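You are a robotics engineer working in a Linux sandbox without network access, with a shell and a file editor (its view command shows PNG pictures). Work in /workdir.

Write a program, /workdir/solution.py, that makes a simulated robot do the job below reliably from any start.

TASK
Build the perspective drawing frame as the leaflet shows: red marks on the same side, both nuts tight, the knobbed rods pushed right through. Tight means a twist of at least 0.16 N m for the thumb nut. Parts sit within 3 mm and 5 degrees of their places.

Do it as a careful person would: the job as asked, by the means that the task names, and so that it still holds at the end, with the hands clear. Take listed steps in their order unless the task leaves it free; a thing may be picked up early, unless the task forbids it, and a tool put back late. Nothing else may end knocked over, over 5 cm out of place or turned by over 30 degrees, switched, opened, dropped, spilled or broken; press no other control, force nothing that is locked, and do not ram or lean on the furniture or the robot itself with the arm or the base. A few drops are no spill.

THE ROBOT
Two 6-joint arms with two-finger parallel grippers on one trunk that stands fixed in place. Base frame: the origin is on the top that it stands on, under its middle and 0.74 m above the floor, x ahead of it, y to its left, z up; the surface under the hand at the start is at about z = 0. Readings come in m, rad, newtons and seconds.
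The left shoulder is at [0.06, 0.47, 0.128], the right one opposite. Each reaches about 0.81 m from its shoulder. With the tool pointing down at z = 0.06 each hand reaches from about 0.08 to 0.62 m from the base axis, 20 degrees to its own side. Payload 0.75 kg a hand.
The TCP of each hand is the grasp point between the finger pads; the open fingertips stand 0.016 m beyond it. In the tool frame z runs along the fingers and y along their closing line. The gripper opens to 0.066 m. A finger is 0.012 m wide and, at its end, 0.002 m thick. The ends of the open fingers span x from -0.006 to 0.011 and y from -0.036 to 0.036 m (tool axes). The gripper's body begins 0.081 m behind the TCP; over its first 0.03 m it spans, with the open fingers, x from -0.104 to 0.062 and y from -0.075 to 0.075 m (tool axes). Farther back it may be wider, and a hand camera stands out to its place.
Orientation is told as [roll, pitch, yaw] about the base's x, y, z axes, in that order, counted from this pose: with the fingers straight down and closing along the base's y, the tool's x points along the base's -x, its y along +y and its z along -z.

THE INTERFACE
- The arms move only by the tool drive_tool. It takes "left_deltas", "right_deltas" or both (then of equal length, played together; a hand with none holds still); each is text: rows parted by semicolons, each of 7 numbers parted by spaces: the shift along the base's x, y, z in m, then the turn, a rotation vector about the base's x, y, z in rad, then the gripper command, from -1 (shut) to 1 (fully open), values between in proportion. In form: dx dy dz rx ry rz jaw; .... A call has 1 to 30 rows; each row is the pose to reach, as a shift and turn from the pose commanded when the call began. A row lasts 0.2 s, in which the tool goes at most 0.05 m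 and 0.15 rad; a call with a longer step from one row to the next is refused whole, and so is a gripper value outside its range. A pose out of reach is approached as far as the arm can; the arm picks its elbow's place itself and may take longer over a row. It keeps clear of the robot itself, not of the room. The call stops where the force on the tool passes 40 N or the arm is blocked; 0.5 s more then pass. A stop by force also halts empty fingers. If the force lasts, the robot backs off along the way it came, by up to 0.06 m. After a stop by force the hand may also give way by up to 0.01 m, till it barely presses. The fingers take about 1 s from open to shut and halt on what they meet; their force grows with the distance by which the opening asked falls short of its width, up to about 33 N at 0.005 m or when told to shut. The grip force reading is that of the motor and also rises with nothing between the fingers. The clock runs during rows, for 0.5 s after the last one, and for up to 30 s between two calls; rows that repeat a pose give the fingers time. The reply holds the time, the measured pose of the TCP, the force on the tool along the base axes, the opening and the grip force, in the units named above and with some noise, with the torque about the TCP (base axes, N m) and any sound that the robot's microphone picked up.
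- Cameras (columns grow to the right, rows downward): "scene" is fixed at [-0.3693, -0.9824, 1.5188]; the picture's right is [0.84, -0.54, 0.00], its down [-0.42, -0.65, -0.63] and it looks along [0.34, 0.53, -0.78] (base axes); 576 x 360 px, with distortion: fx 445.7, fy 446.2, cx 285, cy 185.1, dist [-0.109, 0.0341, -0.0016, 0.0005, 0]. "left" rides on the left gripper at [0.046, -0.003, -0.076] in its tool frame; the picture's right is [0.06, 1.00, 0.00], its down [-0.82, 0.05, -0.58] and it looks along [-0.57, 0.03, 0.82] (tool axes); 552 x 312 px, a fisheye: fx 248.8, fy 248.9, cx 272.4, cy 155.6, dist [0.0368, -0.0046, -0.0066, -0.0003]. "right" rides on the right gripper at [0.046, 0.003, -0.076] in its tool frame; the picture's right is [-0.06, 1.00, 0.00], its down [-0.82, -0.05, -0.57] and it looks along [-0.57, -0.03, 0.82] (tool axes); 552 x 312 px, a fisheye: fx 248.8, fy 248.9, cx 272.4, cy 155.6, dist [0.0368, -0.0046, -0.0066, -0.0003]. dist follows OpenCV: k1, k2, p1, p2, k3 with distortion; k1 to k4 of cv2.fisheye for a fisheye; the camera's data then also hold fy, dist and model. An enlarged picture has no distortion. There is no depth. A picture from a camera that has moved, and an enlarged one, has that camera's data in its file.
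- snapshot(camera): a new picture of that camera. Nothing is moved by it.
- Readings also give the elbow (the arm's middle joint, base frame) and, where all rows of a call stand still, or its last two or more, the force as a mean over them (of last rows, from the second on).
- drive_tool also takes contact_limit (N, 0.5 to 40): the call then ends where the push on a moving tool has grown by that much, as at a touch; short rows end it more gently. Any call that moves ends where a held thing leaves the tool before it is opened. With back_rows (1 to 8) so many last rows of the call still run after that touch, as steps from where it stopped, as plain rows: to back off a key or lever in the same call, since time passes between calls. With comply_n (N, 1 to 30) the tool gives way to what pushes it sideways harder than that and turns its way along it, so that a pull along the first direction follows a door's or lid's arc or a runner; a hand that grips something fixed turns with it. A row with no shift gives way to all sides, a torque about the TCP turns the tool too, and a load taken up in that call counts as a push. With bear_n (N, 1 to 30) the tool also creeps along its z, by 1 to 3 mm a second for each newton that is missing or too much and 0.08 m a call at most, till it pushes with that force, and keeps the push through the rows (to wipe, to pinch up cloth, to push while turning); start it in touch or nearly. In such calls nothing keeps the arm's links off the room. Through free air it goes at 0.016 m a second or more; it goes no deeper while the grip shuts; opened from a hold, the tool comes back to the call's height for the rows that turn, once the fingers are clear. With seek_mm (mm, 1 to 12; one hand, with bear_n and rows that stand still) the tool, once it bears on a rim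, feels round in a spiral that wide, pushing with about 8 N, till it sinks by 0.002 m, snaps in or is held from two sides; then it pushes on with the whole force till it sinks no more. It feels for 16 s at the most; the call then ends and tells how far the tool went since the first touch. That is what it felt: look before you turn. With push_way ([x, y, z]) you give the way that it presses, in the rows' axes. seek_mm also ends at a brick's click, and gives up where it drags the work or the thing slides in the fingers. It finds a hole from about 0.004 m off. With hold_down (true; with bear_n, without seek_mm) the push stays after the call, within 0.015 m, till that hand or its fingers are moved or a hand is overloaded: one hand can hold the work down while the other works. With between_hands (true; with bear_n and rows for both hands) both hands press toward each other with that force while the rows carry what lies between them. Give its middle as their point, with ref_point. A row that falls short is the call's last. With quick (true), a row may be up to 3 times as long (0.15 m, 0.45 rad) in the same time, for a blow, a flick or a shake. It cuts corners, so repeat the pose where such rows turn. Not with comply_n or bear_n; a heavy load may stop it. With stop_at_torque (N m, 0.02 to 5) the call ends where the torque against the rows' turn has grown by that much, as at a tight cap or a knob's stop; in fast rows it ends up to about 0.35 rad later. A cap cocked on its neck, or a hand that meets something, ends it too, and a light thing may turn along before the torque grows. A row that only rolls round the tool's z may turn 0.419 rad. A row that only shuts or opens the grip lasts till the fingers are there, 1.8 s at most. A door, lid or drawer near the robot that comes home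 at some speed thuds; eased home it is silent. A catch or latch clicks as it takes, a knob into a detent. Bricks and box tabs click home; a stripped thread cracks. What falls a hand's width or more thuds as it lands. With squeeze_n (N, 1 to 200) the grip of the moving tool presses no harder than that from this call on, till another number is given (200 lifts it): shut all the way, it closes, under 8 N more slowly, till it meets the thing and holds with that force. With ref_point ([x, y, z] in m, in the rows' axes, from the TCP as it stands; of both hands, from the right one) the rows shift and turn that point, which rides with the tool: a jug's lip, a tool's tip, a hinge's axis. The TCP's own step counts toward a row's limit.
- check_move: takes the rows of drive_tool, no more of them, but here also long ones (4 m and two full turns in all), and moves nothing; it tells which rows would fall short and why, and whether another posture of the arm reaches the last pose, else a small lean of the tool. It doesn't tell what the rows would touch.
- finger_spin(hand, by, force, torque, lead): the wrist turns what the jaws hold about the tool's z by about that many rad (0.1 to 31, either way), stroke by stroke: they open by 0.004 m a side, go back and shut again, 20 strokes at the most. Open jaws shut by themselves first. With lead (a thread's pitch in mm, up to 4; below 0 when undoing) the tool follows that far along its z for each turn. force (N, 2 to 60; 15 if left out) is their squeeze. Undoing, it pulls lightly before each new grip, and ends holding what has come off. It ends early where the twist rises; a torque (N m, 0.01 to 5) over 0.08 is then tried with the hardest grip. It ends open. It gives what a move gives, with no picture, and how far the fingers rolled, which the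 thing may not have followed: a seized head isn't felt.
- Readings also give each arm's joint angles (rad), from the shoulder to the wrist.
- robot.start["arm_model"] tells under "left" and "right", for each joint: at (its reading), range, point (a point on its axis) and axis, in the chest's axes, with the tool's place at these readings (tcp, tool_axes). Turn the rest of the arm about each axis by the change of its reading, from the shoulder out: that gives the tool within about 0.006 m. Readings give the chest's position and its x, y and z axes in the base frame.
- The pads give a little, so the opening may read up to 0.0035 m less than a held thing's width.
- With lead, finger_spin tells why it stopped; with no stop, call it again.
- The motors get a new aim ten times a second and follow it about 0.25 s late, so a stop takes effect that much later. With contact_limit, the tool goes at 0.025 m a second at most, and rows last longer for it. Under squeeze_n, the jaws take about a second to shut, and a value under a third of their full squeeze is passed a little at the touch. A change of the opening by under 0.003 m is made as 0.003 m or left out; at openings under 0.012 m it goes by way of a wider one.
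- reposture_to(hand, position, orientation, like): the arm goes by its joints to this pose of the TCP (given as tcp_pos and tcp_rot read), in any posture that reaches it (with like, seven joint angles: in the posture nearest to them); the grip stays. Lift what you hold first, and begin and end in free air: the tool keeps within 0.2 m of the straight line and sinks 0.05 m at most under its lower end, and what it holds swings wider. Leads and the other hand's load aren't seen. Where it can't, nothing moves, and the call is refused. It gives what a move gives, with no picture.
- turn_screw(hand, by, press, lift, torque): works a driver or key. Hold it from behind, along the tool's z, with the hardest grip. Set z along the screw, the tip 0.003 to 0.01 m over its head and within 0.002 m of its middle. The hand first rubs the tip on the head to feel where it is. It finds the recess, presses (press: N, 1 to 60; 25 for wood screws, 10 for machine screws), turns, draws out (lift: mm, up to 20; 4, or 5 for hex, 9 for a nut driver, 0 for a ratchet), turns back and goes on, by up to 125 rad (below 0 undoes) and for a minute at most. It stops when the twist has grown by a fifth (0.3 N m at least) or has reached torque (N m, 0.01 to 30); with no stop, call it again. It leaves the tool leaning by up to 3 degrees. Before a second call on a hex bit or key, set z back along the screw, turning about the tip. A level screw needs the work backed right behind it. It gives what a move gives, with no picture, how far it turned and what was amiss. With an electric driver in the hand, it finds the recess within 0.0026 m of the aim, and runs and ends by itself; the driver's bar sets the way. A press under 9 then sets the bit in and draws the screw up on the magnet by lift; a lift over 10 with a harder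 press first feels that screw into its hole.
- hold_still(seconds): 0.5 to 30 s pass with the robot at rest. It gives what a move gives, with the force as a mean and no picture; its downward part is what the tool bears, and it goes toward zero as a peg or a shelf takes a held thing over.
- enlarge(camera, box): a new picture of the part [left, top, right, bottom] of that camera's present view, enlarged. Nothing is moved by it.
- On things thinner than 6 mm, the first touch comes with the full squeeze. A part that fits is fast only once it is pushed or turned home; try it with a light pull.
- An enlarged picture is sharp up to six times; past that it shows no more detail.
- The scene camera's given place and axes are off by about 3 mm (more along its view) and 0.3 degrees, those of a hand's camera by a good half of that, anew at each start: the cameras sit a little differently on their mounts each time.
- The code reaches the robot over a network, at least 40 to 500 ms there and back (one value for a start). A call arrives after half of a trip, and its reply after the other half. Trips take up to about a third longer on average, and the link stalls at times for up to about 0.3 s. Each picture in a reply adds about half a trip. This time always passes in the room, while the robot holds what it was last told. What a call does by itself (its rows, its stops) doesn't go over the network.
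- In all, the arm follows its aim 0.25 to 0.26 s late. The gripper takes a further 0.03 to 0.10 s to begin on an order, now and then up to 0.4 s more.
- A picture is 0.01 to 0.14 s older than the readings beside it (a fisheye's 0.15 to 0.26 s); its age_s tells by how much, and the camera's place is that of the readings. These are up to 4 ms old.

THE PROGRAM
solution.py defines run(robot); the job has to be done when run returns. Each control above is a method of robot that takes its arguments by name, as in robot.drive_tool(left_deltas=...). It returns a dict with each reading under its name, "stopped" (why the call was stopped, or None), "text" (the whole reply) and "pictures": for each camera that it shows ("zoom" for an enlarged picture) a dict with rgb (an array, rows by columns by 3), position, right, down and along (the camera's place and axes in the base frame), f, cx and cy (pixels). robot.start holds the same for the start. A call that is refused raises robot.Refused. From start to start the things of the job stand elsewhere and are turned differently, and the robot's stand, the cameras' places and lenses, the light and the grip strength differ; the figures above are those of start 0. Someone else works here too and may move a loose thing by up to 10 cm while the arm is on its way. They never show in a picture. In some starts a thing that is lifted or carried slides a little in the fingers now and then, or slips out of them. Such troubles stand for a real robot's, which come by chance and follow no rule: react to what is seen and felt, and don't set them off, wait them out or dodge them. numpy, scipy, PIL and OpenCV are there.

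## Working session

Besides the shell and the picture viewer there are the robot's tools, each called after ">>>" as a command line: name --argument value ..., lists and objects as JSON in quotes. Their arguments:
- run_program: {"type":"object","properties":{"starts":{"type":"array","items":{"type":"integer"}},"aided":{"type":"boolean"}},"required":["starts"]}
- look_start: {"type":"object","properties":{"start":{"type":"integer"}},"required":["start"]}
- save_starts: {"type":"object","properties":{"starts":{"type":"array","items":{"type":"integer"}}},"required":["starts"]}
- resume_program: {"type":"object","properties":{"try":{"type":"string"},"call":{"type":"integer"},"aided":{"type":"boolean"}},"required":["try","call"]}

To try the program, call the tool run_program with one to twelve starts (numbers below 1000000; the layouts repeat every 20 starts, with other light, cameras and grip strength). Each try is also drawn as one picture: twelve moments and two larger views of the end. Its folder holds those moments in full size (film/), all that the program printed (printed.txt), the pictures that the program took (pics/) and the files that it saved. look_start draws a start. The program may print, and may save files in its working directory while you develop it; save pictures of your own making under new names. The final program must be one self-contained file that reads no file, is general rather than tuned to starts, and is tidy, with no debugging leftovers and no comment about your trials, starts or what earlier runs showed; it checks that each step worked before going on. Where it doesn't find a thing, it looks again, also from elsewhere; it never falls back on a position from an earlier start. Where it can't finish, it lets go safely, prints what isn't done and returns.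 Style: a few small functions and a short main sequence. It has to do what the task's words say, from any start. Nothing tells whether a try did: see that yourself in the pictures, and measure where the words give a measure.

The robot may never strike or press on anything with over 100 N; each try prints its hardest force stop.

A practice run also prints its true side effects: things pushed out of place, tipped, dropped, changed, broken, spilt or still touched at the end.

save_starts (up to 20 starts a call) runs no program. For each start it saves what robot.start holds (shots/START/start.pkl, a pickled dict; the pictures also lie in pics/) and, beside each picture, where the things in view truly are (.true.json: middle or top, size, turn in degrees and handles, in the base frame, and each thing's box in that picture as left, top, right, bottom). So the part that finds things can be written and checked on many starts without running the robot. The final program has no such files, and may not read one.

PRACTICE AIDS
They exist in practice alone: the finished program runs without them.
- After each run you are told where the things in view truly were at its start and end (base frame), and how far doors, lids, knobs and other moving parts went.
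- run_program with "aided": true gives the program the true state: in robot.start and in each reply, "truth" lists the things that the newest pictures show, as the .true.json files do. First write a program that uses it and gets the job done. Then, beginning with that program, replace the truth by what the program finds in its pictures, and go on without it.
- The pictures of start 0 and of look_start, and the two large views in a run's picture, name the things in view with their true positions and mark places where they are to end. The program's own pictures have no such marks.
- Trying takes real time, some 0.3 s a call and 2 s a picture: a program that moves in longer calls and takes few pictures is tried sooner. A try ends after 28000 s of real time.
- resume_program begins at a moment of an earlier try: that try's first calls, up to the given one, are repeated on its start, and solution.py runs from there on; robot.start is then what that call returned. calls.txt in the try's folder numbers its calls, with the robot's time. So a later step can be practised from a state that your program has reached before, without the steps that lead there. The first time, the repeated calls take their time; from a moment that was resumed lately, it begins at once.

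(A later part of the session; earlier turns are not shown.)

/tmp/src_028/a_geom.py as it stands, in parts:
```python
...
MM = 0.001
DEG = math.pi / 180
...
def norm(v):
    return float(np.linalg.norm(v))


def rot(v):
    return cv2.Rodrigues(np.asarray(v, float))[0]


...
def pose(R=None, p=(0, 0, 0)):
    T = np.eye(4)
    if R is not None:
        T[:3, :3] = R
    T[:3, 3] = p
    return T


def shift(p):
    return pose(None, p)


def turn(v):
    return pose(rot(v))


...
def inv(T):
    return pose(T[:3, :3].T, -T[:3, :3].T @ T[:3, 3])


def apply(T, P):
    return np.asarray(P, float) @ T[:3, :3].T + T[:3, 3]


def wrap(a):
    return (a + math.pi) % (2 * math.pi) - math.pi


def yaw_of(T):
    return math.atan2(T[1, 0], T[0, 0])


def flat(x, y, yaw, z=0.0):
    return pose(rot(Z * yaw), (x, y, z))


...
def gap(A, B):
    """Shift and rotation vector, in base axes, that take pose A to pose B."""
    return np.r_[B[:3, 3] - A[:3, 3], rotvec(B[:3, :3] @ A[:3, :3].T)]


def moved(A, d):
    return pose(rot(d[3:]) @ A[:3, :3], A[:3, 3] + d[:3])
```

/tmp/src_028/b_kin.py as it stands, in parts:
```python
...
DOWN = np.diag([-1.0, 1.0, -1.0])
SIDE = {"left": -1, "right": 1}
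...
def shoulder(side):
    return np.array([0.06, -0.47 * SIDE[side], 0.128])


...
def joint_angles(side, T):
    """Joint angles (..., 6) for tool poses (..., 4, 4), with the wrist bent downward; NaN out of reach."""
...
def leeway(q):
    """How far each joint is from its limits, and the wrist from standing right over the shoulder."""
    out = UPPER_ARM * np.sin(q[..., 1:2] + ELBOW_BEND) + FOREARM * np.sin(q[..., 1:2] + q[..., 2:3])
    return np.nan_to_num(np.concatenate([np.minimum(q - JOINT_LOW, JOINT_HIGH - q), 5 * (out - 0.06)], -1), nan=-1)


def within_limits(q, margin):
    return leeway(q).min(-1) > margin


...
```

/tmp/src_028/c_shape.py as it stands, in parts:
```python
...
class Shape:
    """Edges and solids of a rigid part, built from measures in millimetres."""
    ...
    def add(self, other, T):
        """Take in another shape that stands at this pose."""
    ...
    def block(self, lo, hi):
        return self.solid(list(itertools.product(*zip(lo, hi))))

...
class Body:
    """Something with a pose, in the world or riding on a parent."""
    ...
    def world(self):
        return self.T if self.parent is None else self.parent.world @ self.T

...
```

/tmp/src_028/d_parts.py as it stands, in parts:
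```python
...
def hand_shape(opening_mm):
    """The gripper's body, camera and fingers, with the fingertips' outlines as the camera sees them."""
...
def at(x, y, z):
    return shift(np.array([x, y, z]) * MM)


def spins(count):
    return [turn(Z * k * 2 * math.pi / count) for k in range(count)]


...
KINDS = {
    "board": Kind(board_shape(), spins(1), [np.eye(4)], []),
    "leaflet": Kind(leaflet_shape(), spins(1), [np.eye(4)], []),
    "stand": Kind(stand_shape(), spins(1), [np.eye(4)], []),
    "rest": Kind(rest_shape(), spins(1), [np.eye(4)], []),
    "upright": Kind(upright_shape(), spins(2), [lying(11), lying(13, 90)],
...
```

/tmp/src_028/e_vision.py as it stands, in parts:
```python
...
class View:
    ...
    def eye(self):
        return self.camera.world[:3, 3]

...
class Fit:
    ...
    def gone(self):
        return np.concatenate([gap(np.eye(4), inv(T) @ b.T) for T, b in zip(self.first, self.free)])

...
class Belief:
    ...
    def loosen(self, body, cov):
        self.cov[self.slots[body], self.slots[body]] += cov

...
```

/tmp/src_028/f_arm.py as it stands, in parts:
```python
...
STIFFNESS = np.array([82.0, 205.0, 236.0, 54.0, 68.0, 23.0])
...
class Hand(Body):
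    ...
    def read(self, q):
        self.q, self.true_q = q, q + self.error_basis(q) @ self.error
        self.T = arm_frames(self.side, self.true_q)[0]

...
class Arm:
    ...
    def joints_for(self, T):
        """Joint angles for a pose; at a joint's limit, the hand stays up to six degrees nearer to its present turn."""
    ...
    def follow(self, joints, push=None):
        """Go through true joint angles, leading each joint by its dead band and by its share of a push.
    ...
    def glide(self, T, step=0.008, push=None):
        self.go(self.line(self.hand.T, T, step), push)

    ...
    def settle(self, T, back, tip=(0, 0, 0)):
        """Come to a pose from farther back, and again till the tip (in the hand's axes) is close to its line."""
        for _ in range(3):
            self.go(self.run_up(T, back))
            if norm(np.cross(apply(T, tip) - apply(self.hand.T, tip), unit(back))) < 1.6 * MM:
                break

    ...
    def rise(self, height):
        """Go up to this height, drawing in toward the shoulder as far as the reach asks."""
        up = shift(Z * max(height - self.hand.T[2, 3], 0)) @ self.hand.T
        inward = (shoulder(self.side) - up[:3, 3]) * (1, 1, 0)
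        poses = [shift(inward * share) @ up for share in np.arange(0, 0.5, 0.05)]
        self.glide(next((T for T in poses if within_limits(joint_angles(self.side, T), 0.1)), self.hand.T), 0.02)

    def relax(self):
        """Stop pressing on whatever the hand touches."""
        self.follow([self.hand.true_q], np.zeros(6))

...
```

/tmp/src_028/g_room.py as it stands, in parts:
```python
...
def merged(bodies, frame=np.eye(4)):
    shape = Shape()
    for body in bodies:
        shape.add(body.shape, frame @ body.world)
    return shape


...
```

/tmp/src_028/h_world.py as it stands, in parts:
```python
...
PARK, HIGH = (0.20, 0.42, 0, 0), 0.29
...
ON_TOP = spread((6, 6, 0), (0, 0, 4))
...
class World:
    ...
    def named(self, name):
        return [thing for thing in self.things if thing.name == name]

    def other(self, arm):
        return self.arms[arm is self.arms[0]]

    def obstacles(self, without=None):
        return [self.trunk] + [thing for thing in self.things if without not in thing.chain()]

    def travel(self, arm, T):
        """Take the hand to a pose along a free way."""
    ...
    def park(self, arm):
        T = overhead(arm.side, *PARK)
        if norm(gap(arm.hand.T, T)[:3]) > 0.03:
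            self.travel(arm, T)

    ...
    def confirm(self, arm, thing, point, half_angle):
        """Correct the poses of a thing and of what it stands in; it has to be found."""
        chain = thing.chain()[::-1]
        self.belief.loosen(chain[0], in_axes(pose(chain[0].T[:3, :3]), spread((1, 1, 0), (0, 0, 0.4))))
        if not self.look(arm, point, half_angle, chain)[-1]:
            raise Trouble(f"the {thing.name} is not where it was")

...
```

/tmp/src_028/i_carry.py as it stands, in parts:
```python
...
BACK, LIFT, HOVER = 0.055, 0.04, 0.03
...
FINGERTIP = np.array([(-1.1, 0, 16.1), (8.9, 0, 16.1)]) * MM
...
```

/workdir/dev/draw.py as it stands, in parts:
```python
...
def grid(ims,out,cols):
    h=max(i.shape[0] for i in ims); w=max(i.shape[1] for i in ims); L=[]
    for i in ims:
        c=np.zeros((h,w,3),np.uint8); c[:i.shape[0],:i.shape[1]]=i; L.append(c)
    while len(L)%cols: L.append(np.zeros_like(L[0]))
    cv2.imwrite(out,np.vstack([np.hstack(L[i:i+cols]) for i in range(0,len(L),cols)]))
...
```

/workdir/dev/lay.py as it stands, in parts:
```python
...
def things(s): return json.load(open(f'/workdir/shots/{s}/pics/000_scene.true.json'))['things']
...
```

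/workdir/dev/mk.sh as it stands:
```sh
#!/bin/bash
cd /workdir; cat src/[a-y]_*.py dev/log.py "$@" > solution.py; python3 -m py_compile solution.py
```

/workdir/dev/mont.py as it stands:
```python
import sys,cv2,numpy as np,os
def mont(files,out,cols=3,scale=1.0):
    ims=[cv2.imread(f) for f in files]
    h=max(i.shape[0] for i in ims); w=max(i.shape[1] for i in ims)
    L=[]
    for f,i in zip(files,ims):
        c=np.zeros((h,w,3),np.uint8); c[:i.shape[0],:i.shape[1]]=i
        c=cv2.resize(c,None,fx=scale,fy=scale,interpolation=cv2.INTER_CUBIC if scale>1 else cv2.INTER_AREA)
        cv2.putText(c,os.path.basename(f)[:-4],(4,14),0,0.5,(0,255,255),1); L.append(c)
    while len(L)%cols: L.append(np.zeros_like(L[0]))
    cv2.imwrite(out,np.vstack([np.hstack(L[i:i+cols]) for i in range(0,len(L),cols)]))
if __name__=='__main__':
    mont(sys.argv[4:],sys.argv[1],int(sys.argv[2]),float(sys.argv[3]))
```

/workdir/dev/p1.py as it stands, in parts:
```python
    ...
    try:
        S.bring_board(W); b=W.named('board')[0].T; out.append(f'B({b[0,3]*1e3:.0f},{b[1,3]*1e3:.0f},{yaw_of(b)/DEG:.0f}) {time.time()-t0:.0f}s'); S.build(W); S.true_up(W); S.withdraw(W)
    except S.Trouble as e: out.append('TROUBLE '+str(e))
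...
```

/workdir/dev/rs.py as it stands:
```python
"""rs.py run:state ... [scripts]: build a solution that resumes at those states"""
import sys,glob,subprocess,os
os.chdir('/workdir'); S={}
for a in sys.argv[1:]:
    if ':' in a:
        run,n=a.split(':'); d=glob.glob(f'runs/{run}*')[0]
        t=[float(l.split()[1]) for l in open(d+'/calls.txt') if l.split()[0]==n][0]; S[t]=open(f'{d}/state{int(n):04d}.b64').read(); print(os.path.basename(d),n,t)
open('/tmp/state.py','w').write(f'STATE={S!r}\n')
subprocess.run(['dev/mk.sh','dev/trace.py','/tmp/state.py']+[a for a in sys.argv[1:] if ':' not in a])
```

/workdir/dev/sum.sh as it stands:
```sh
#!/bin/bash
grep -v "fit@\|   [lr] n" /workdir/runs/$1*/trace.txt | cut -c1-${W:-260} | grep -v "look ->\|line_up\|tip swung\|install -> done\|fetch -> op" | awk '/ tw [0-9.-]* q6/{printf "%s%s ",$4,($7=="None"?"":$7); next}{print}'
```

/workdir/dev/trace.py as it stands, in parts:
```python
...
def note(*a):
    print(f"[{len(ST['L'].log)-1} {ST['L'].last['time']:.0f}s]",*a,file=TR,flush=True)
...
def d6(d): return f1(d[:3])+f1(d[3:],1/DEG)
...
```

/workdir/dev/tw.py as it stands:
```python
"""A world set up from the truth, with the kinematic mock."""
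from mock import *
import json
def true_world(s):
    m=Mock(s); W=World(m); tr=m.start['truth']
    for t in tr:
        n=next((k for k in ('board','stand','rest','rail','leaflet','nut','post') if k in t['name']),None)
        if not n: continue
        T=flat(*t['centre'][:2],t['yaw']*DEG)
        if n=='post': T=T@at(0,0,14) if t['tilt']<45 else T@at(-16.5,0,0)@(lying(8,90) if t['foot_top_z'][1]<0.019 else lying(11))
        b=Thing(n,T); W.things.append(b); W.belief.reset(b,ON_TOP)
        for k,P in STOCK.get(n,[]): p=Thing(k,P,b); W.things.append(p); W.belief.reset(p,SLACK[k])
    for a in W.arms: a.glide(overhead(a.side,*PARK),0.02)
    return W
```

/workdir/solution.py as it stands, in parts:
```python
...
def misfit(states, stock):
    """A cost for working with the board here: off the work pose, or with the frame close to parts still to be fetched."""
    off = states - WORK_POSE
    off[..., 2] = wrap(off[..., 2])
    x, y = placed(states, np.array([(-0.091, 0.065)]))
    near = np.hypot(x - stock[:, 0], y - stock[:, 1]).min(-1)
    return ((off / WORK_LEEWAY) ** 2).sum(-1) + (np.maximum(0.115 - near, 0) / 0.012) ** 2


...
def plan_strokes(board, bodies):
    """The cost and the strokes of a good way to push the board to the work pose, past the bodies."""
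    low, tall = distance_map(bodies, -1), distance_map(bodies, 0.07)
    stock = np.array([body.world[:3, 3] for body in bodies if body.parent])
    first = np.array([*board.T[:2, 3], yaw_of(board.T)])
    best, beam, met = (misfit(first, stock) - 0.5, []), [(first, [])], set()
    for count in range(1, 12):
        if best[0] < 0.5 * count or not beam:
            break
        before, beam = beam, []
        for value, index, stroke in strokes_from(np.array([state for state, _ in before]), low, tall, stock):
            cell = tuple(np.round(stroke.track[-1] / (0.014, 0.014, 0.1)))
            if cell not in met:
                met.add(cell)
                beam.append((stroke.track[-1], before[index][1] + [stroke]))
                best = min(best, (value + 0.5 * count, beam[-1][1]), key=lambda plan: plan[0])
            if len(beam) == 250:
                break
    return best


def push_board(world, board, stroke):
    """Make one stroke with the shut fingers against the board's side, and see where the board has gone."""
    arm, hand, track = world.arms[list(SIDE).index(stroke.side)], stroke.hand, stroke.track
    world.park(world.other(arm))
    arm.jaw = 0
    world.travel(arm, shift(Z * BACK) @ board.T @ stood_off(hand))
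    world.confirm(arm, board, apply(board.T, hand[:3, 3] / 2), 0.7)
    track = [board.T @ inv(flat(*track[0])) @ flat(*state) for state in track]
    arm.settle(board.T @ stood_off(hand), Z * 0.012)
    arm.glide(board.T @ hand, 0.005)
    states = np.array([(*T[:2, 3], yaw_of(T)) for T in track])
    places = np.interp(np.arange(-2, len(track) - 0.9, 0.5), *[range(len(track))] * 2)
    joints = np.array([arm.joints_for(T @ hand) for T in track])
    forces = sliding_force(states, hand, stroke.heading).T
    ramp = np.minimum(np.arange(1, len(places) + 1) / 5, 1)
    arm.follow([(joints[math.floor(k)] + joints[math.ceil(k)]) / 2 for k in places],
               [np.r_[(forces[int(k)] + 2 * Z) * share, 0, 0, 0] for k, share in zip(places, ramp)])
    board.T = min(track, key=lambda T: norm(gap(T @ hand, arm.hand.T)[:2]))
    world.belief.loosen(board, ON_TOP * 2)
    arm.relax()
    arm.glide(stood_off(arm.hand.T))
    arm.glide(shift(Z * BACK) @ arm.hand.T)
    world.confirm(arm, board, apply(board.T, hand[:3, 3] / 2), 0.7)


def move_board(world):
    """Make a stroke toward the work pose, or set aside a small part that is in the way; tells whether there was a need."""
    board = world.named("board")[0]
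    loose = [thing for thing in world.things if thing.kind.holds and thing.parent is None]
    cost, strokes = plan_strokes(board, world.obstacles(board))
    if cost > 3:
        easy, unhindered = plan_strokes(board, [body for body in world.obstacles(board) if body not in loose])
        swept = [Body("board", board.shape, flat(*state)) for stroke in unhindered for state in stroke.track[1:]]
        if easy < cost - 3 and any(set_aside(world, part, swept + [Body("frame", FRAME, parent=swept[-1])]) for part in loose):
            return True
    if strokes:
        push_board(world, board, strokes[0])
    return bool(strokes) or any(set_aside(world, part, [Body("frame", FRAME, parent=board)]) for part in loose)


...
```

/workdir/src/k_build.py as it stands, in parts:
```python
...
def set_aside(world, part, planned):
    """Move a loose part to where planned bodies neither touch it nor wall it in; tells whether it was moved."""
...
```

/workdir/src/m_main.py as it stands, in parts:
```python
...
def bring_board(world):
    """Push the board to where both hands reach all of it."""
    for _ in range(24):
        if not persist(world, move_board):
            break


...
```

```bash
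cd /workdir; grep "TRIAL\|along\|board moved\|TROUBLE\|Error" runs/030_start273/trace.txt | sed 's/^\[[^]]*\]//' | awk '/TRIAL/{printf "\n%s:",$0; next}/along/{printf " %s/%s/%s",$2,$4,$6; next}{printf " %s",$0}' | cut -c1-330; grep push runs/030_start273/trace.txt | sed -n '1,7p;17,23p' | cut -c1-150
```

```text
 TRIAL left 90 0 -1 12 7 2 0.003: -0.6/16.9/2.0 6.5/18.5/-2.7 11.6/20.9/0.4 17.3/21.5/1.2 23.7/21.6/0.5 29.1/22.3/0.6 35.3/22.7/-0.1     board moved (-4.5 -35.1 0.0)(0.0 0.0 0.2)
 TRIAL right 270 0 -1 12 7 2 0.003: -1.2/19.9/3.9 8.1/17.6/-2.8 13.2/26.4/5.3 20.8/23.5/3.9 26.1/24.6/4.2 31.0/26.1/6.0 36.9/25.5/5.4     board moved (7.0 36.0 -0.0)(0.0 0.0 -0.1)
 TRIAL left 90 0 -1 25 7 2 0.003: -0.7/11.3/-2.1 0.9/17.8/-1.0 10.0/22.0/1.1 12.0/20.8/2.1 22.9/21.1/0.6 27.1/22.2/0.2 34.9/19.7/0.8     board moved (-4.9 -35.2 0.0)(-0.0 -0.0 0.3)
 TRIAL right 270 0 -1 25 7 2 0.003: -1.3/13.3/-1.7 4.1/16.0/-2.4 11.9/20.4/0.2 17.7/21.4/0.8 24.1/21.8/1.3 28.4/22.0/1.8 35.4/21.2/0.6     board moved (5.1 36.8 -0.0)(0.0 0.0 0.1)
 TRIAL left 90 0 -1 25 1 18 0.002: 31.4/21.4/1.8     board moved (-3.0 -31.7 0.0)(-0.0 0.0 0.2)
 TRIAL right 270 0 -1 25 1 11 0.004: 29.8/20.6/1.7     board moved (3.5 33.3 -0.0)(0.0 -0.0 0.2)
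 TRIAL left 90 0 -1 25 1 9 0.006: 24.0/22.4/0.7     board moved (-3.9 -29.5 -0.0)(-0.0 -0.0 -0.1)
 TRIAL right 270 0 -1 12 1 18 0.002: 35.6/25.9/5.9     board moved (5.3 34.7 -0.0)(0.0 0.0 -0.2)
 TRIAL left 0 0 1 0 7 2 0.003:  TROUBLE a pose is out of the left arm's reach
 TRIAL right 0 0 1 8 7 2 0.003:  TROUBLE a pose is out of the right arm's reach
[5 144s]    l n2 to (283.8 119.3 27.5) miss (-0.6 0.7 -0.2)(0.2 0.0 -0.1) F(-3.1 17.5 2.0) op 0.0 push 
[6 145s]    l n2 to (283.8 119.3 27.5) miss (-1.1 -6.4 2.5)(-1.0 -0.4 -0.1) F(0.0 18.7 -2.7) op 0.0 push 
[7 146s]    l n2 to (283.0 113.4 27.5) miss (-0.7 -5.6 2.3)(-0.9 -0.3 0.0) F(0.8 21.0 0.4) op 0.0 push 
[8 148s]    l n2 to (282.3 107.4 27.5) miss (-1.1 -5.2 2.3)(-1.2 -0.4 0.1) F(-0.5 21.8 1.2) op 0.0 push 
[9 149s]    l n2 to (281.5 101.5 27.5) miss (-1.1 -5.6 2.7)(-1.2 -0.4 0.3) F(0.3 21.7 0.5) op 0.0 push 
[10 150s]    l n2 to (280.7 95.5 27.5) miss (-0.3 -5.1 2.3)(-1.2 -0.3 0.2) F(0.5 22.4 0.6) op 0.0 push 
[11 151s]    l n2 to (279.9 89.6 27.5) miss (-0.7 -5.3 2.3)(-1.0 -0.4 0.1) F(-0.1 22.9 -0.1) op 0.0 push 
[37 204s]    l n2 to (286.5 121.6 26.1) miss (-0.9 0.8 -0.8)(0.4 0.2 -0.1) F(1.0 11.3 -2.1) op 0.0 push 
[38 205s]    l n2 to (286.5 121.6 26.1) miss (-0.2 -0.9 0.3)(-0.1 0.1 -0.1) F(2.1 17.7 -1.0) op 0.0 push 
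[39 206s]    l n2 to (285.7 115.6 26.1) miss (-5.0 -3.3 1.6)(-0.4 -0.1 -0.6) F(-0.9 22.3 1.1) op 0.0 push 
[40 207s]    l n2 to (284.8 109.7 26.1) miss (-2.6 0.4 -0.1)(-0.1 0.2 -0.3) F(-0.4 21.1 2.1) op 0.0 push 
[41 208s]    l n2 to (284.0 103.7 26.1) miss (-5.6 -4.2 1.9)(-0.4 0.0 -0.7) F(-1.5 21.5 0.6) op 0.0 push 
[42 210s]    l n2 to (283.2 97.8 26.1) miss (-4.8 -2.4 1.5)(-0.3 0.2 -0.3) F(-0.2 22.4 0.2) op 0.0 push 
[43 211s]    l n2 to (282.3 91.8 26.1) miss (-6.3 -4.1 2.1)(-0.4 -0.1 -0.5) F(-0.2 19.9 0.8) op 0.0 push 
```

```bash
cd /workdir; grep push runs/030_start273/trace.txt | sed -n '9,15p' | cut -c1-150; cat > /tmp/m_x.py <<'E'
def pusher(way,s,edge,tilt,lean):
    depth=120 if way%180==0 else 100; z=(25 if way==270 else 13)*MM
    R=turn(X*lean*DEG)@turn(-Y*tilt*DEG)@turn(Z*math.pi*(edge>0))@pose(DOWN)
    x0,x1=((-1.1,-16),(8.9,16.8))[edge>0]
    line=np.linspace((x0,0,16.1),(x1,0,-25),42)*MM
    P=apply(R,line); P=P-P[0]*Z; top=0.012
    return turn(Z*way*DEG)@at(-depth,s,0)@shift((-P[P[:,2]<=top,0].max(),0,z-apply(R,line[0])[2]))@R
def trial(w,arm,way,s,edge,tilt,lean,steps,rows,step,F=18,Fz=0):
    board=w.named('board')[0]; hand=pusher(way,s,edge,tilt,lean); n=board.T[:3,:3]@rot(Z*way*DEG)@X
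    note('TRIAL',arm.side,way,s,edge,tilt,lean,steps,rows,step,Fz)
    w.park(w.other(arm)); arm.jaw=0
    w.travel(arm,shift(Z*BACK-n*0.014)@board.T@hand); w.confirm(arm,board,apply(board.T,hand[:3,3]*(1,1,0)),0.7)
    arm.settle(shift(-n*0.014)@board.T@hand,Z*0.012); arm.glide(board.T@hand,0.005); T0=board.T@hand; k=0
    for i in range(steps):
        ks=np.arange(k+1,k+rows+1); k+=rows
        if arm.follow([arm.joints_for(shift(n*step*max(j-6,0))@T0) for j in ks],[np.r_[(n*F+Z*Fz)*min(j/6,1),0,0,0] for j in ks]): break
        note('   along %.0f F %.0f Fz %.0f/z%.1f'%((arm.hand.T[:3,3]-T0[:3,3])@n*1e3,-arm.force@n,arm.force[2],(arm.hand.T[2,3]-T0[2,3])*1e3))
    board.T=shift(n*((arm.hand.T[:3,3]-T0[:3,3])@n))@board.T; w.belief.loosen(board,ON_TOP*4); arm.relax(); arm.glide(shift(-n*0.014)@arm.hand.T); arm.glide(shift(Z*BACK)@arm.hand.T)
    b0=T0@inv(hand); w.confirm(arm,board,apply(board.T,hand[:3,3]*(1,1,0)),0.7); note('   board moved',d6(gap(b0,board.T)))
def resumed(w):
    l,r=w.arms
    back=(l,90,-10,-1,25,0,1,13,0.0035)
    for a in [(r,270,0,1,0,-15,5,3,0.003),back,(r,270,0,1,-10,-10,5,3,0.003),back,(r,270,0,-1,-4,-10,5,3,0.003),back,(r,270,0,-1,8,-20,5,3,0.003),back,(r,270,0,1,-10,-10,1,16,0.0035,18,2)]:
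        try: trial(w,*a)
        except Trouble as t: note('TROUBLE',t); a[0].rise(HIGH)
E
cd dev; cat > /tmp/q.py <<'E'
from tw import *
exec(open('/tmp/m_x.py').read())
for a in [(270,0,1,0,-15),(270,0,1,0,15),(270,0,1,-10,-10),(270,0,-1,-4,-10),(270,0,-1,8,-20)]:
    print(a,leeway(joint_angles('right',shift(Z*BACK+X*0.014)@flat(.361,-.022,-89*DEG)@pusher(*a))))
print(leeway(joint_angles('left',flat(.335,-.022,-89*DEG)@pusher(90,-10,-1,25,0))))
E
PYTHONPATH=. python3 /tmp/q.py
```

```text
[21 173s]    r n2 to (249.3 -127.7 27.5) miss (-0.2 -1.2 -1.4)(-0.2 0.1 -0.1) F(-5.6 -19.3 3.9) op 0.0 push 
[22 174s]    r n2 to (249.3 -127.7 27.5) miss (0.4 8.2 4.0)(1.9 -0.7 0.0) F(-4.4 -17.2 -2.8) op 0.0 push 
[23 176s]    r n2 to (250.1 -121.8 27.5) miss (0.6 7.2 5.4)(2.1 -1.1 0.2) F(-6.6 -25.7 5.3) op 0.0 push 
[24 177s]    r n2 to (251.0 -115.9 27.5) miss (1.1 8.7 6.4)(2.2 -1.1 0.2) F(-5.2 -23.0 3.9) op 0.0 push 
[25 178s]    r n2 to (251.8 -109.9 27.5) miss (1.5 7.9 6.2)(2.1 -0.8 0.2) F(-5.7 -24.0 4.2) op 0.0 push 
[26 179s]    r n2 to (252.7 -104.0 27.5) miss (1.4 6.9 6.4)(1.9 -0.9 0.1) F(-6.1 -25.5 6.0) op 0.0 push 
[27 180s]    r n2 to (253.5 -98.0 27.5) miss (1.7 6.8 6.2)(2.1 -1.0 0.1) F(-6.4 -24.8 5.4) op 0.0 push Traceback (most recent call last):
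  File "/tmp/q.py", line 1, in <module>
    from tw import *
  File "/workdir/dev/tw.py", line 2, in <module>
    from mock import *
  File "/workdir/dev/mock.py", line 2, in <module>
    from base import *
  File "/workdir/dev/base.py", line 2, in <module>
    from util import *; from draw import *
    ^^^^^^^^^^^^^^^^^^
  File "/workdir/dev/util.py", line 1, in <module>
    import json,cv2,numpy as np,glob,pickle,os
ModuleNotFoundError: No module named 'cv2'
```

```bash
cd /workdir/dev; cp /tmp/q.py q0.py; python3 q0.py
```

```text
(270, 0, 1, 0, -15) [ 1.45  0.15 -0.14  2.41  0.57  2.29  2.62]
(270, 0, 1, 0, 15) [ 1.33 -1.   -1.   -1.   -1.   -1.   -1.  ]
(270, 0, 1, -10, -10) [1.38 0.33 0.21 2.6  0.8  2.24 2.55]
(270, 0, -1, -4, -10) [ 1.4   0.21 -0.04  2.53  0.61  0.7   2.61]
(270, 0, -1, 8, -20) [ 1.5 -1.  -1.  -1.  -1.  -1.  -1. ]
[0.79 0.54 0.89 2.12 1.05 1.44 2.26]
```

```bash
cd /workdir; python3 - <<'E'
s=open('/tmp/m_x.py').read()
i=s.index("    back=(l"); j=s.index("        try: trial")
s=s[:i]+"""    back=(l,90,-20,-1,25,0,1,13,0.0035)
    for a in [(r,270,20,1,0,-22,5,3,0.003),back,(r,270,20,1,-10,-10,5,3,0.003),back,(r,270,20,-1,-4,-12,5,3,0.003),back,(r,270,20,-1,4,-28,5,3,0.003),back,(r,270,20,1,-10,-10,1,16,0.0035,18,2)]:
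"""+s[j:]
open('/tmp/m_x.py','w').write(s)
E
cd dev; sed -i 's/for a in \[.*/for a in [(270,20,1,0,-22),(270,20,1,-10,-10),(270,20,-1,-4,-12),(270,20,-1,4,-28)]:/' q0.py; python3 q0.py; cd ..; python3 dev/rs.py 029_start266:41 /tmp/m_x.py
```

```text
(270, 20, 1, 0, -22) [1.51 0.43 0.42 2.29 0.91 2.43 2.48]
(270, 20, 1, -10, -10) [1.41 0.43 0.39 2.6  0.89 2.27 2.48]
(270, 20, -1, -4, -12) [1.44 0.39 0.32 2.49 0.8  0.66 2.51]
(270, 20, -1, 4, -28) [1.54 0.45 0.49 2.15 0.94 0.44 2.46]
[0.79 0.54 0.89 2.12 1.05 1.44 2.26]
029_start266 41 152.4
```

>>> resume_program --try "029_start266" --call 41 --aided true

```text
start 266: the program ran to its end; ended at 458 s after 128 calls; force stops 0; side effects: none; picture: runs/031_start266/film.png
truly, at the start (base frame, m): weighted base board middle [0.361, -0.023, 0.019], turned -89.0 degrees; drilled upright middle [0.412, 0.36, 0.09], turned -82.0 degrees; drilled upright middle [0.422, 0.295, 0.09], turned -82.0 degrees; plain grid rod middle [0.341, 0.352, 0.085], turned -82.0 degrees; plain grid rod middle [0.347, 0.308, 0.085], turned -82.0 degrees; plain grid rod middle [0.353, 0.263, 0.085], turned -82.0 degrees; sight post middle [0.183, -0.083, 0.031], turned 15.0 degrees; peep sight middle [0.362, 0.216, 0.043], turned -82.0 degrees; knobbed grid rod middle [0.362, -0.316, 0.02], turned -173.0 degrees; knobbed grid rod middle [0.411, -0.309, 0.02], turned -173.0 degrees; head rail middle [0.099, -0.204, 0.008], turned -69.0 degrees; thumb nut middle [0.499, -0.174, 0.009], turned -58.0 degrees; thumb nut middle [0.533, -0.322, 0.009], turned 93.0 degrees; notched rest middle [0.386, -0.31, 0.012], turned -82.0 degrees; drilled stand middle [0.388, 0.285, 0.015], turned -82.0 degrees; leaflet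 middle [0.64, -0.068, 0.133], turned -88.0 degrees
truly, at the end (base frame, m): weighted base board middle [0.354, -0.029, 0.019], turned -100.0 degrees; drilled upright middle [0.412, 0.36, 0.09], turned -82.0 degrees; drilled upright middle [0.422, 0.295, 0.09], turned -82.0 degrees; plain grid rod middle [0.341, 0.352, 0.085], turned -82.0 degrees; plain grid rod middle [0.347, 0.308, 0.085], turned -82.0 degrees; plain grid rod middle [0.353, 0.263, 0.085], turned -82.0 degrees; sight post middle [0.183, -0.083, 0.031], turned 15.0 degrees; peep sight middle [0.362, 0.216, 0.043], turned -82.0 degrees; knobbed grid rod middle [0.362, -0.316, 0.02], turned -173.0 degrees; knobbed grid rod middle [0.411, -0.309, 0.02], turned -173.0 degrees; head rail middle [0.099, -0.204, 0.008], turned -69.0 degrees; thumb nut middle [0.499, -0.174, 0.009], turned -58.0 degrees; thumb nut middle [0.533, -0.322, 0.009], turned 93.0 degrees; leaflet middle [0.64, -0.068, 0.133], turned -88.0 degrees; notched rest middle [0.386, -0.31, 0.012], turned -82.0 degrees; drilled stand middle [0.388, 0.285, 0.015], turned -82.0 degrees
```

```bash
cd /workdir; grep "TRIAL\|along\|board moved\|TROUBLE\|Error\|stopped" runs/031_start266/trace.txt | sed 's/^\[[^]]*\]//' | awk '/TRIAL/{printf "\n%s:",$0; next}/along/{printf " %s/%s/%s",$2,$4,$6; next}{printf " %s",$0}' | cut -c1-330
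```

```text
 TRIAL right 270 20 1 0 -22 5 3 0.003 0: -0/8/-0/z-0.5 5/18/-0/z-0.0 11/24/-2/z0.2 19/25/-1/z0.6 27/25/-0/z0.2     board moved (-25.0 -1.3 0.0)(-0.0 0.0 -3.6)
 TRIAL left 90 -20 -1 25 0 1 13 0.0035 0: 24/18/1/z0.6     board moved (30.0 -0.3 0.0)(-0.0 -0.0 1.4)
 TRIAL right 270 20 1 -10 -10 5 3 0.003 0: 0/15/-3/z-0.1 1/12/1/z0.5 9/22/-1/z1.4 17/24/1/z2.1 24/23/0/z2.7     board moved (-22.4 -0.9 -0.0)(0.0 -0.0 -2.8)
 TRIAL left 90 -20 -1 25 0 1 13 0.0035 0: 25/18/1/z2.0     board moved (29.7 -1.4 0.0)(-0.0 -0.0 1.4)
 TRIAL right 270 20 -1 -4 -12 5 3 0.003 0: -1/21/-3/z-0.3 4/21/1/z1.3 10/24/1/z1.9 17/24/-0/z2.0 25/22/0/z1.6     board moved (-23.5 -0.1 -0.0)(0.0 0.0 -3.3)
 TRIAL left 90 -20 -1 25 0 1 13 0.0035 0: 24/19/-0/z1.3     board moved (27.7 -2.7 -0.0)(-0.0 -0.0 1.2)
 TRIAL right 270 20 -1 4 -28 5 3 0.003 0: -1/17/-4/z0.7 2/19/3/z1.3 11/24/0/z2.7 17/25/1/z2.9 25/23/0/z2.9     board moved (-24.0 0.6 -0.0)(0.0 0.0 -3.4)
 TRIAL left 90 -20 -1 25 0 1 13 0.0035 0: 24/20/-0/z1.6     board moved (28.5 -3.2 0.0)(-0.0 -0.0 1.4)
 TRIAL right 270 20 1 -10 -10 1 16 0.0035 2: 33/22/1/z6.4     board moved (-29.4 2.2 0.0)(0.0 0.0 -3.0)
```

```bash
cd /workdir; cp src/j_board.py /tmp/j_board_029.py; cat > src/j_board.py <<'E'


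# ---------------------------------------------------------------- pushing the board within reach

WORK_POSE, WORK_LEEWAY = np.array([0.22, 0.025, -90 * DEG]), np.array([0.025, 0.035, 13 * DEG])
FRAME = Shape().block((-110, 50, 37), (110, 86, 190))
SIDE_SPOTS = [turn(Z * way * DEG) @ at(-depth, share * (half - 18), 0)
              for way, depth, half in ((0, 120, 100), (90, 100, 120), (180, 120, 100), (270, 100, 120))
              for share in (-1, -0.5, 0, 0.5, 1)]
PUSHERS = [turn(X * lean * DEG) @ turn(-Y * tilt * DEG) @ spins(2)[edge] @ pose(DOWN) @ shift(-FINGERTIP[edge])
           for edge, tilt, leans in ((0, 15, [0]), (1, 8, [0]), (1, 0, [-20, 20]), (0, -4, [-15, 15]), (1, -10, [-20, 0, 20]))
           for lean in leans]
BOARD_FRICTION, FRICTION_RADIUS, STAND_OFF, MOST_LAG = 18.0, 0.115, 0.014, 0.055
STROKE_STEP, STROKE_STEPS = 0.012, 7
MAP_CELL, MAP_CORNER, MAP_SIZE, MAP_LAYER = 0.003, np.array([-0.3, -0.75]), (500, 400), 0.015
Stroke = collections.namedtuple("Stroke", "side spot pusher track")


def lever(spot):
    """The lever about the board's middle of a push square to its side."""
    return np.cross(spot[:3, 3], spot[:3, 0])[2]


def slide(states, spot):
    """The track (step, state) along which a push takes the board from each of its states (x, y, yaw)."""
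    rate, track = lever(spot) / FRICTION_RADIUS ** 2, [states]
    for _ in range(STROKE_STEPS):
        way = track[-1][:, 2] + yaw_of(spot) + rate * STROKE_STEP / 2
        track.append(track[-1] + STROKE_STEP * np.column_stack([np.cos(way), np.sin(way), np.full_like(way, rate)]))
    return np.array(track)


def sliding_force(boards, spot):
    return (boards @ spot)[..., :3, 0] * BOARD_FRICTION / math.hypot(1, lever(spot) / FRICTION_RADIUS)


def pushing_hand(spot, pusher, off=0.0):
    """The hand in the board's axes, with its fingertips half way down the side and this far off it."""
    return spot @ shift((-off, 0, 25 * MM if spot[1, 3] > 45 * MM else 13 * MM)) @ pusher


def distance_maps(bodies):
    """For a stack of heights: how far each cell of the table is from what stands higher; below zero inside it."""
    free = np.ones((20, *MAP_SIZE), np.uint8)
    for corners in merged(bodies).corners:
        points = np.linspace(corners[:, None], corners[None], 20).reshape(-1, 3)
        cells = np.round((points[:, :2] - MAP_CORNER) / MAP_CELL).astype(np.int32)
        for k, layer in enumerate(free[:int(points[:, 2].max() / MAP_LAYER) + 2]):
            cv2.fillConvexPoly(layer, cv2.convexHull(cells[points[:, 2] >= (k - 1) * MAP_LAYER]), 0)
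    return np.array([cv2.distanceTransform(f, cv2.DIST_L2, 5) - cv2.distanceTransform(1 - f, cv2.DIST_L2, 5) for f in free]) * MAP_CELL


def underside(points, cell):
    """The lowest of the points in each cell of a grid."""
    points = points[np.argsort(points[:, 2])]
    return points[np.unique(np.round(points[:, :2] / cell), axis=0, return_index=True)[1]]


def placed(states, points):
    c, s = np.cos(states[..., 2:]), np.sin(states[..., 2:])
    return states[..., :1] + c * points[:, 0] - s * points[:, 1], states[..., 1:2] + s * points[:, 0] + c * points[:, 1]


def map_clearance(maps, states, points):
    """How far points that ride with the board are from things."""
    column, row = ((v - corner) / MAP_CELL + 0.5 for v, corner in zip(placed(states, points), MAP_CORNER))
    cell = (np.clip(v, 0, size - 1).astype(int) for v, size in zip((points[:, 2] / MAP_LAYER, row, column), maps.shape))
    return maps[tuple(cell)].min(-1)


def misfit(states, stock):
    """A cost for working with the board here: off the work pose, or with the frame close to parts still to be fetched."""
    off = states - WORK_POSE
    off[..., 2] = wrap(off[..., 2])
    x, y = placed(states, np.array([(-0.091, 0.065)]))
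    near = np.hypot(x - stock[:, 0], y - stock[:, 1]).min(-1)
    return ((off / WORK_LEEWAY) ** 2).sum(-1) + (np.maximum(0.115 - near, 0) / 0.012) ** 2


def board_poses(states):
    T = np.zeros((*states.shape[:-1], 4, 4)) + np.eye(4)
    T[..., 0, 0] = T[..., 1, 1] = np.cos(states[..., 2])
    T[..., 1, 0], T[..., 0, 1], T[..., :2, 3] = np.sin(states[..., 2]), -np.sin(states[..., 2]), states[..., :2]
    return T


def steps_within_reach(maps, stroke):
    """For each track of a stroke, for how many steps the hand can push along it."""
    side, spot, pusher, track = stroke
    boards, clear = board_poses(track), pushing_hand(spot, pusher, STAND_OFF)
    hands = boards @ pushing_hand(spot, pusher)
    q, arms = joint_angles(side, hands), (hands[..., :3, 3] - shoulder(side)) * (1, 1, 0)
    lag = np.linalg.norm(arms, axis=-1) * np.cross(arms, sliding_force(boards, spot))[..., 2] / STIFFNESS[0]
    good = within_limits(q, 0.15) & (np.abs(q - q[0]).max(-1) < 2) & (np.abs(lag) < MOST_LAG)
    good = np.logical_and.accumulate(good)
    good[good] = within_limits(joint_angles(side, shift(Z * BACK) @ boards[good] @ clear), 0.1)
    if good.any():
        good[good] = map_clearance(maps, track[good], underside(apply(clear, hand_shape(0).skin), 0.018)) > 0.012
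    return np.logical_and.accumulate(good).sum(0) - 1


def strokes_at(maps, states, spot):
    """The longest strokes that can be made at a spot of the side from each of the states, without hitting anything."""
    track = slide(states, spot)
    room = map_clearance(maps, track, underside(KINDS["board"].shape.skin, 0.015) * (1, 1, 0))
    steps = np.arange(len(track))[:, None]
    free = np.logical_and.accumulate(room >= np.minimum(0.012 + 0.0015 * steps, room[0] + 0.0005 * steps)).sum(0) - 1
    longest, strokes = np.zeros(len(states), int), {}
    for pusher, side in itertools.product(PUSHERS, SIDE):
        todo = np.flatnonzero(longest < np.minimum(free, 5))
        reached = np.minimum(steps_within_reach(maps, Stroke(side, spot, pusher, track[:, todo])), free[todo])
        for index, count in zip(todo, reached):
            if count > longest[index]:
                longest[index], strokes[index] = count, Stroke(side, spot, pusher, track[:count + 1, index])
    return strokes.items()


def plan_strokes(board, bodies):
    """The cost and the strokes of a good way to push the board to the work pose, past the bodies."""
    maps, stock = distance_maps(bodies), np.array([body.world[:3, 3] for body in bodies if body.parent])
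    first = np.array([*board.T[:2, 3], yaw_of(board.T)])
    best, beam, met = (misfit(first, stock) - 0.5, []), [(first, [])], set()
    for count in range(1, 12):
        if best[0] < 0.5 * count or not beam:
            break
        states = np.array([state for state, _ in beam])
        plans = [(value, end, beam[index][1], stroke) for spot in SIDE_SPOTS for index, stroke in strokes_at(maps, states, spot)
                 for end, value in enumerate(misfit(stroke.track[1:], stock), 1)]
        beam = []
        for value, end, before, stroke in sorted(plans, key=lambda plan: plan[0]):
            cell = tuple(np.round(stroke.track[end] / (0.014, 0.014, 0.1)))
            if cell not in met and len(beam) < 200:
                met.add(cell)
                beam.append((stroke.track[end], before + [stroke._replace(track=stroke.track[:end + 1])]))
                best = min(best, (value + 0.5 * count, beam[-1][1]), key=lambda plan: plan[0])
    return best


def push_board(world, board, stroke):
    """Make one stroke with the shut fingers against the board's side, and see where the board has gone."""
    arm, spot = world.arms[list(SIDE).index(stroke.side)], stroke.spot
    hand, clear = pushing_hand(spot, stroke.pusher), pushing_hand(spot, stroke.pusher, STAND_OFF)
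    world.park(world.other(arm))
    arm.jaw = 0
    world.travel(arm, shift(Z * BACK) @ board.T @ clear)
    world.confirm(arm, board, apply(board.T, spot[:3, 3]), 0.7)
    arm.settle(board.T @ clear, Z * 0.012)
    arm.glide(board.T @ hand, 0.005)
    boards = board.T @ inv(flat(*stroke.track[0])) @ board_poses(stroke.track)
    boards = [boards[0]] * 6 + [moved(A, gap(A, B) * k / 5) for A, B in zip(boards, boards[1:]) for k in range(1, 6)]
    arm.follow([arm.joints_for(T @ hand) for T in boards],
               [np.r_[sliding_force(T, spot) * min(k / 6, 1), 0, 0, 0] for k, T in enumerate(boards, 1)])
    board.T = min(boards, key=lambda T: norm(gap(T @ hand, arm.hand.T)[:2]))
    world.belief.loosen(board, ON_TOP * 2)
    arm.relax()
    arm.glide(shift(-STAND_OFF * (board.T @ spot)[:3, 0]) @ arm.hand.T)
    arm.rise(arm.hand.T[2, 3] + BACK)
    world.confirm(arm, board, apply(board.T, spot[:3, 3]), 0.7)


def move_board(world):
    """Make a stroke toward the work pose, or set aside a small part that is in the way; tells whether there was a need."""
    board = world.named("board")[0]
    loose = [thing for thing in world.things if thing.kind.holds and thing.parent is None]
    cost, strokes = plan_strokes(board, world.obstacles(board))
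    if cost > 3:
        easy, unhindered = plan_strokes(board, [body for body in world.obstacles(board) if body not in loose])
        swept = [Body("board", board.shape, flat(*state)) for stroke in unhindered for state in stroke.track[1:]]
        if easy < cost - 3 and any(set_aside(world, part, swept + [Body("frame", FRAME, parent=swept[-1])]) for part in loose):
            return True
    if strokes:
        push_board(world, board, strokes[0])
    return bool(strokes) or any(set_aside(world, part, [Body("frame", FRAME, parent=board)]) for part in loose)
E
cat > dev/b2.py <<'E'
from tw import *
def push(W,board,st):
    state=np.array([*board.T[:2,3],yaw_of(board.T)]); maps=distance_maps(W.obstacles(board)); c=1; rim=underside(board.shape.skin,0.005)*(1,1,0)
    rate=(lever(st.spot)+rng.normal()*0.006)/(FRICTION_RADIUS*k)**2; sl=rng.normal()*0.08; n=len(st.track)-1; L=n*0.012+rng.normal()*0.004
    for _ in range(3*n):
        w=state[2]+yaw_of(st.spot)+sl; state=state+L/3/n*np.array([np.cos(w),np.sin(w),rate]); c=min(c,map_clearance(maps,state,rim))
    board.T=flat(*state); out.append(st.side[0]+str(n)+'abcdefghijk'[[p is st.pusher for p in PUSHERS].index(True)]+('!%.0f'%(c*1e3) if c<0.006 else '')); V and print(out[-1],state*(1e3,1e3,57.3),st.track[-1]*(1e3,1e3,57.3),time.time()-t0,flush=True)
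S.push_board=push; V=os.environ.get('V')
def carry_to(W,part,carry,goals): part.T=goals[carry.goal]; out.append(f'[{part.name}]')
S.carry_to=carry_to
for s in map(int,sys.argv[1:]):
    W=true_world(s); rng=np.random.default_rng(s); out=[]; t0=time.time(); k=rng.uniform(0.9,1.1)
    S.bring_board(W); b=W.named('board')[0].T
    print(s,' '.join(out),f'B({b[0,3]*1e3:.0f},{b[1,3]*1e3:.0f},{yaw_of(b)/DEG:.0f}) {time.time()-t0:.0f}s',flush=True)
E
cd dev; export OMP_NUM_THREADS=1; (timeout 550 python3 b2.py 3 1 2 4 5 6 7 8 9 10 > /tmp/o1 2>&1 &) ; timeout 550 python3 b2.py 0 11 12 13 14 15 16 17 18 19 > /tmp/o2 2>&1; cat /tmp/o1 /tmp/o2
```

```text
3 [post] r2c l6e r6a l3a l2a l2c l3f r5g l6d B(218,15,-89) 58s
1 [rail] l7f B(230,25,-90) 6s
2 r7e l4d B(217,7,-93) 4s
4 l4d l5d l5a B(218,27,-79) 5s
5 r5c l5d B(224,21,-92) 3s
6 [post] r6e l7d B(212,21,-96) 13s
7 l5d l3a l7d B(222,61,-81) 9s
8 r6e l2a r6a r1a r4c r2a B(187,-10,-77) 122s
9 l7f B(224,43,-97) 1s
10 l1b l7a l1a r7f r1a l1d r6g B(232,29,-82) 13s
0 l5a r5a l6a r5d r4a r6a B(221,-35,-104) 122s
11 l2a B(216,33,-92) 2s
12 r6a l6d r6e l2a r3a B(222,-5,-95) 27s
13 l3f r5d l7h r5a l4c B(217,39,-98) 15s
14 l5a l3c B(218,42,-95) 3s
15 [nut] B(205,30,-90) 56s
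16 [post] r4b r7f r2a l3a l7a r4a l3b l6g [nut] B(199,42,-97) 77s
17 [post] r5e r6a r5a r1c r5a B(203,19,-70) 63s
18 l7a r7a l6a r5a l4e l6d B(211,25,-88) 24s
19 r1a l4h l2a r5g l6a r2a r7a B(215,14,-93) 59s
```

```bash
cd /workdir; W=220 dev/sum.sh 029_start262 | head -30;  W=220 dev/sum.sh 029_start276 | head -30; ls runs/029_start262/o*.jpg | wc -l
```

```text
[28 50s]    found board [(715, '(320.2 -12.6 -1.8)'), (668, '(330.4 -8.9 -1.6)')]
[28 50s] finds -> board (360.9 -13.4 22.2) yaw -80.6 z (-0.0 -0.0 1.0)
[28 50s]    found stand [(344, '(282.9 280.8 0.2)'), (334, '(286.9 279.0 0.1)')]
[28 50s] finds -> stand (284.0 281.7 15.2) yaw -57.1 z (-0.0 -0.0 1.0)
[28 50s]    found rest [(361, '(356.9 -301.3 -0.3)'), (195, '(357.5 -301.3 -0.4)')]
[28 50s] finds -> rest (356.2 -302.6 8.3) yaw -80.6 z (0.0 0.0 1.0)
[28 50s]    found rail [(129, '(117.2 -237.8 0.7)')]
[28 50s] finds -> rail (116.4 -236.8 8.0) yaw 95.6 z (0.0 -0.0 1.0)
[28 50s]    found leaflet [(399, '(640.4 -3.2 0.0)')]
[28 50s] finds -> leaflet (660.0 -4.9 93.1) yaw -91.1 z (0.0 -0.0 1.0)
[28 50s]    found nut [(29, '(467.2 -189.6 0.0)'), (27, '(502.8 -278.3 0.0)')]
[32 91s] closer nut (465.5 -187.4 -0.1) 13
[32 91s] finds -> nut (464.6 -189.2 10.8) yaw -5.1 z (-0.0 -0.0 1.0)
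[32 91s]    found nut [(25, '(501.2 -277.8 0.0)')]
[36 109s] closer nut (501.4 -275.9 0.3) 25
[36 109s] finds -> nut (502.8 -275.6 10.8) yaw -12.7 z (-0.0 0.0 1.0)
[36 109s]    found post [(7, '(-57.1 -259.3 8.1)')]
[38 145s] closer post (-56.1 -259.3 8.1) -58
[38 145s] finds -> post NOT FOUND
[64 204s]    found post [(-10, '(655.0 611.2 7.9)')]
[68 245s] closer post (655.1 606.6 7.9) -86
[68 245s] finds -> post NOT FOUND
Traceback (most recent call last):
  File "solution.py", line 2244, in run
    LENS_DATA={s:{k:v for k,v in robot.start['pictures'][s].items() if k!='rgb'} for s in SIDE}; main(L)
                                                                                                 ~~~~^^^
  File "solution.py", line 2248, in main
    w=World(L); find_all(w); bring_board(w); withdraw(w)
                ~~~~~~~~^^^
  File "solution.py", line 1347, in find_all
[28 50s]    found board [(199, '(172.6 10.6 1.7)'), (204, '(181.0 5.3 -0.0)')]
[28 50s] finds -> board (155.7 6.6 22.2) yaw 90.7 z (0.0 -0.0 1.0)
[28 50s]    found stand [(339, '(371.0 340.3 -1.3)')]
[28 50s] finds -> stand (367.5 337.3 15.2) yaw -119.7 z (0.0 -0.0 1.0)
[28 50s]    found rest [(398, '(331.0 -253.4 -0.9)'), (227, '(330.7 -252.5 -0.2)')]
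[28 50s] finds -> rest (327.7 -255.7 8.3) yaw -93.5 z (0.0 -0.0 1.0)
[28 50s]    found rail [(-36, '(518.0 -58.8 0.2)')]
[32 91s] closer rail (518.0 -58.8 0.3) -9
[32 91s] finds -> rail NOT FOUND
[32 91s]    found leaflet [(422, '(599.5 68.6 -1.1)'), (494, '(591.5 56.7 -0.0)'), (16, '(598.7 -95.0 -0.1)')]
[32 91s] finds -> leaflet (606.3 57.8 93.1) yaw -87.3 z (0.0 -0.0 1.0)
[32 91s]    found nut [(64, '(335.4 -57.2 0.1)'), (28, '(499.7 -205.1 0.0)')]
[32 91s] finds -> nut (333.7 -59.0 10.8) yaw -32.9 z (-0.0 -0.0 1.0)
[32 91s]    found nut [(27, '(496.9 -203.7 0.0)')]
[34 106s] closer nut (503.9 -206.5 0.3) -3
[34 106s] finds -> nut NOT FOUND
[34 106s]    found post [(44, '(210.2 218.9 13.9)'), (-2, '(407.6 -628.1 11.1)')]
[37 139s] closer post (208.5 220.9 13.5) 39
[37 139s] finds -> post (209.7 220.5 27.9) yaw 31.3 z (0.0 0.0 1.0)
[62 190s]    found rail [(-30, '(726.4 -367.6 -0.2)'), (-4, '(409.2 -629.6 0.1)')]
[64 213s] closer rail (411.5 -638.4 -0.0) -63
[66 218s] closer rail (728.2 -367.2 -0.2) -157
[66 218s] finds -> rail NOT FOUND
[66 218s]    found nut [(67, '(499.0 -203.2 0.1)')]
[66 218s] finds -> nut (493.5 -205.1 10.8) yaw -15.1 z (-0.0 0.0 1.0)
Traceback (most recent call last):
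  File "solution.py", line 2244, in run
    LENS_DATA={s:{k:v for k,v in robot.start['pictures'][s].items() if k!='rgb'} for s in SIDE}; main(L)
                                                                                                 ~~~~^^^
  File "solution.py", line 2248, in main
32
```

```bash
cd /workdir; python3 dev/mont.py v/a.png 5 0.42 $(ls runs/029_start262/o*.jpg | head -14) $(ls runs/029_start262/o*.jpg | sed -n '15,20p'); python3 -c "
from PIL import Image; print(Image.open('/workdir/v/a.png').size)"; cat dev/sb.py
```

```text
(1160, 928)
"""search benchmark: sb.py starts..."""
from rec import *
def bench(st):
    run=glob.glob(f'/workdir/runs/02[67]_start{st}')[0].split('/')[-1]
    R=Replay(run); W=S.World(R); t0=time.process_time(); msg=''
    def travel(arm,T):
        while R.k+1<len(R.log) and R.log[R.k+1][0]=='drive_tool': R.k+=1; [a.update(R.log[R.k][2]) for a in W.arms]
    W.travel=travel; W.park=lambda a:None
    for a in W.arms: a.rise=lambda h:None
    def survey(stations):
        views=[]
        for arm in W.arms:
            for station in stations:
                travel(arm,None); views.append(arm.picture(apply(arm.hand.T,0.3*Z),0.6)); W.fit(views[-1],arm.hand,0.7)
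                while R.k+1<len(R.log) and R.log[R.k+1][0]=='enlarge': views.append(arm.picture(Z,0.6))
        return views
    W.survey=survey; S.Search.closer=lambda s,T:max(s.views,key=lambda v:s.support(v,T)[0]); S.f1=lambda v:(v[:2]*1e3).round().astype(int).tolist(); S.note=lambda *a:os.environ.get('V') and a[1] in('nut','post') and print(*a)
    try: S.find_all(W)
    except BaseException as e: msg=repr(e)
    out=[]; T=truth(st)
    for t in W.things:
        if t.parent: continue
        key={'rail':'rail','post':'post','nut':'nut','board':'board','stand':'stand','rest':'rest','leaflet':'leaflet'}[t.name]
        c=(t.shape.skin.min(0)+t.shape.skin.max(0))/2; c=apply(t.world,c)
        tr=min((x for x in T if key in x['name']),key=lambda x:norm(np.array(x['centre'][:2])-c[:2]))
        dy=(yaw_of(t.world)/DEG-tr['yaw']+180)%360-180
        if t.name in('post',): dy=(dy+90)%180-90
        e=norm(np.array(tr['centre'])[:2]-c[:2])*1e3
        out.append(f"{t.name[:3]} {e:.0f}"+('' if t.name=='nut' else f"/{dy:.0f}")+(f" z{(c[2]-tr['centre'][2])*1e3:.0f}" if t.name=='post' else '')+('!!' if e>(25 if t.name=='leaflet' else 9) or (t.name not in('nut','post') and abs(dy)>6) else ''))
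    print(st,f'calls {R.k} cpu {time.process_time()-t0:.0f}',' | '.join(out),msg,flush=True)
    return W
if __name__=='__main__':
    for st in sys.argv[1:]: bench(int(st))
```

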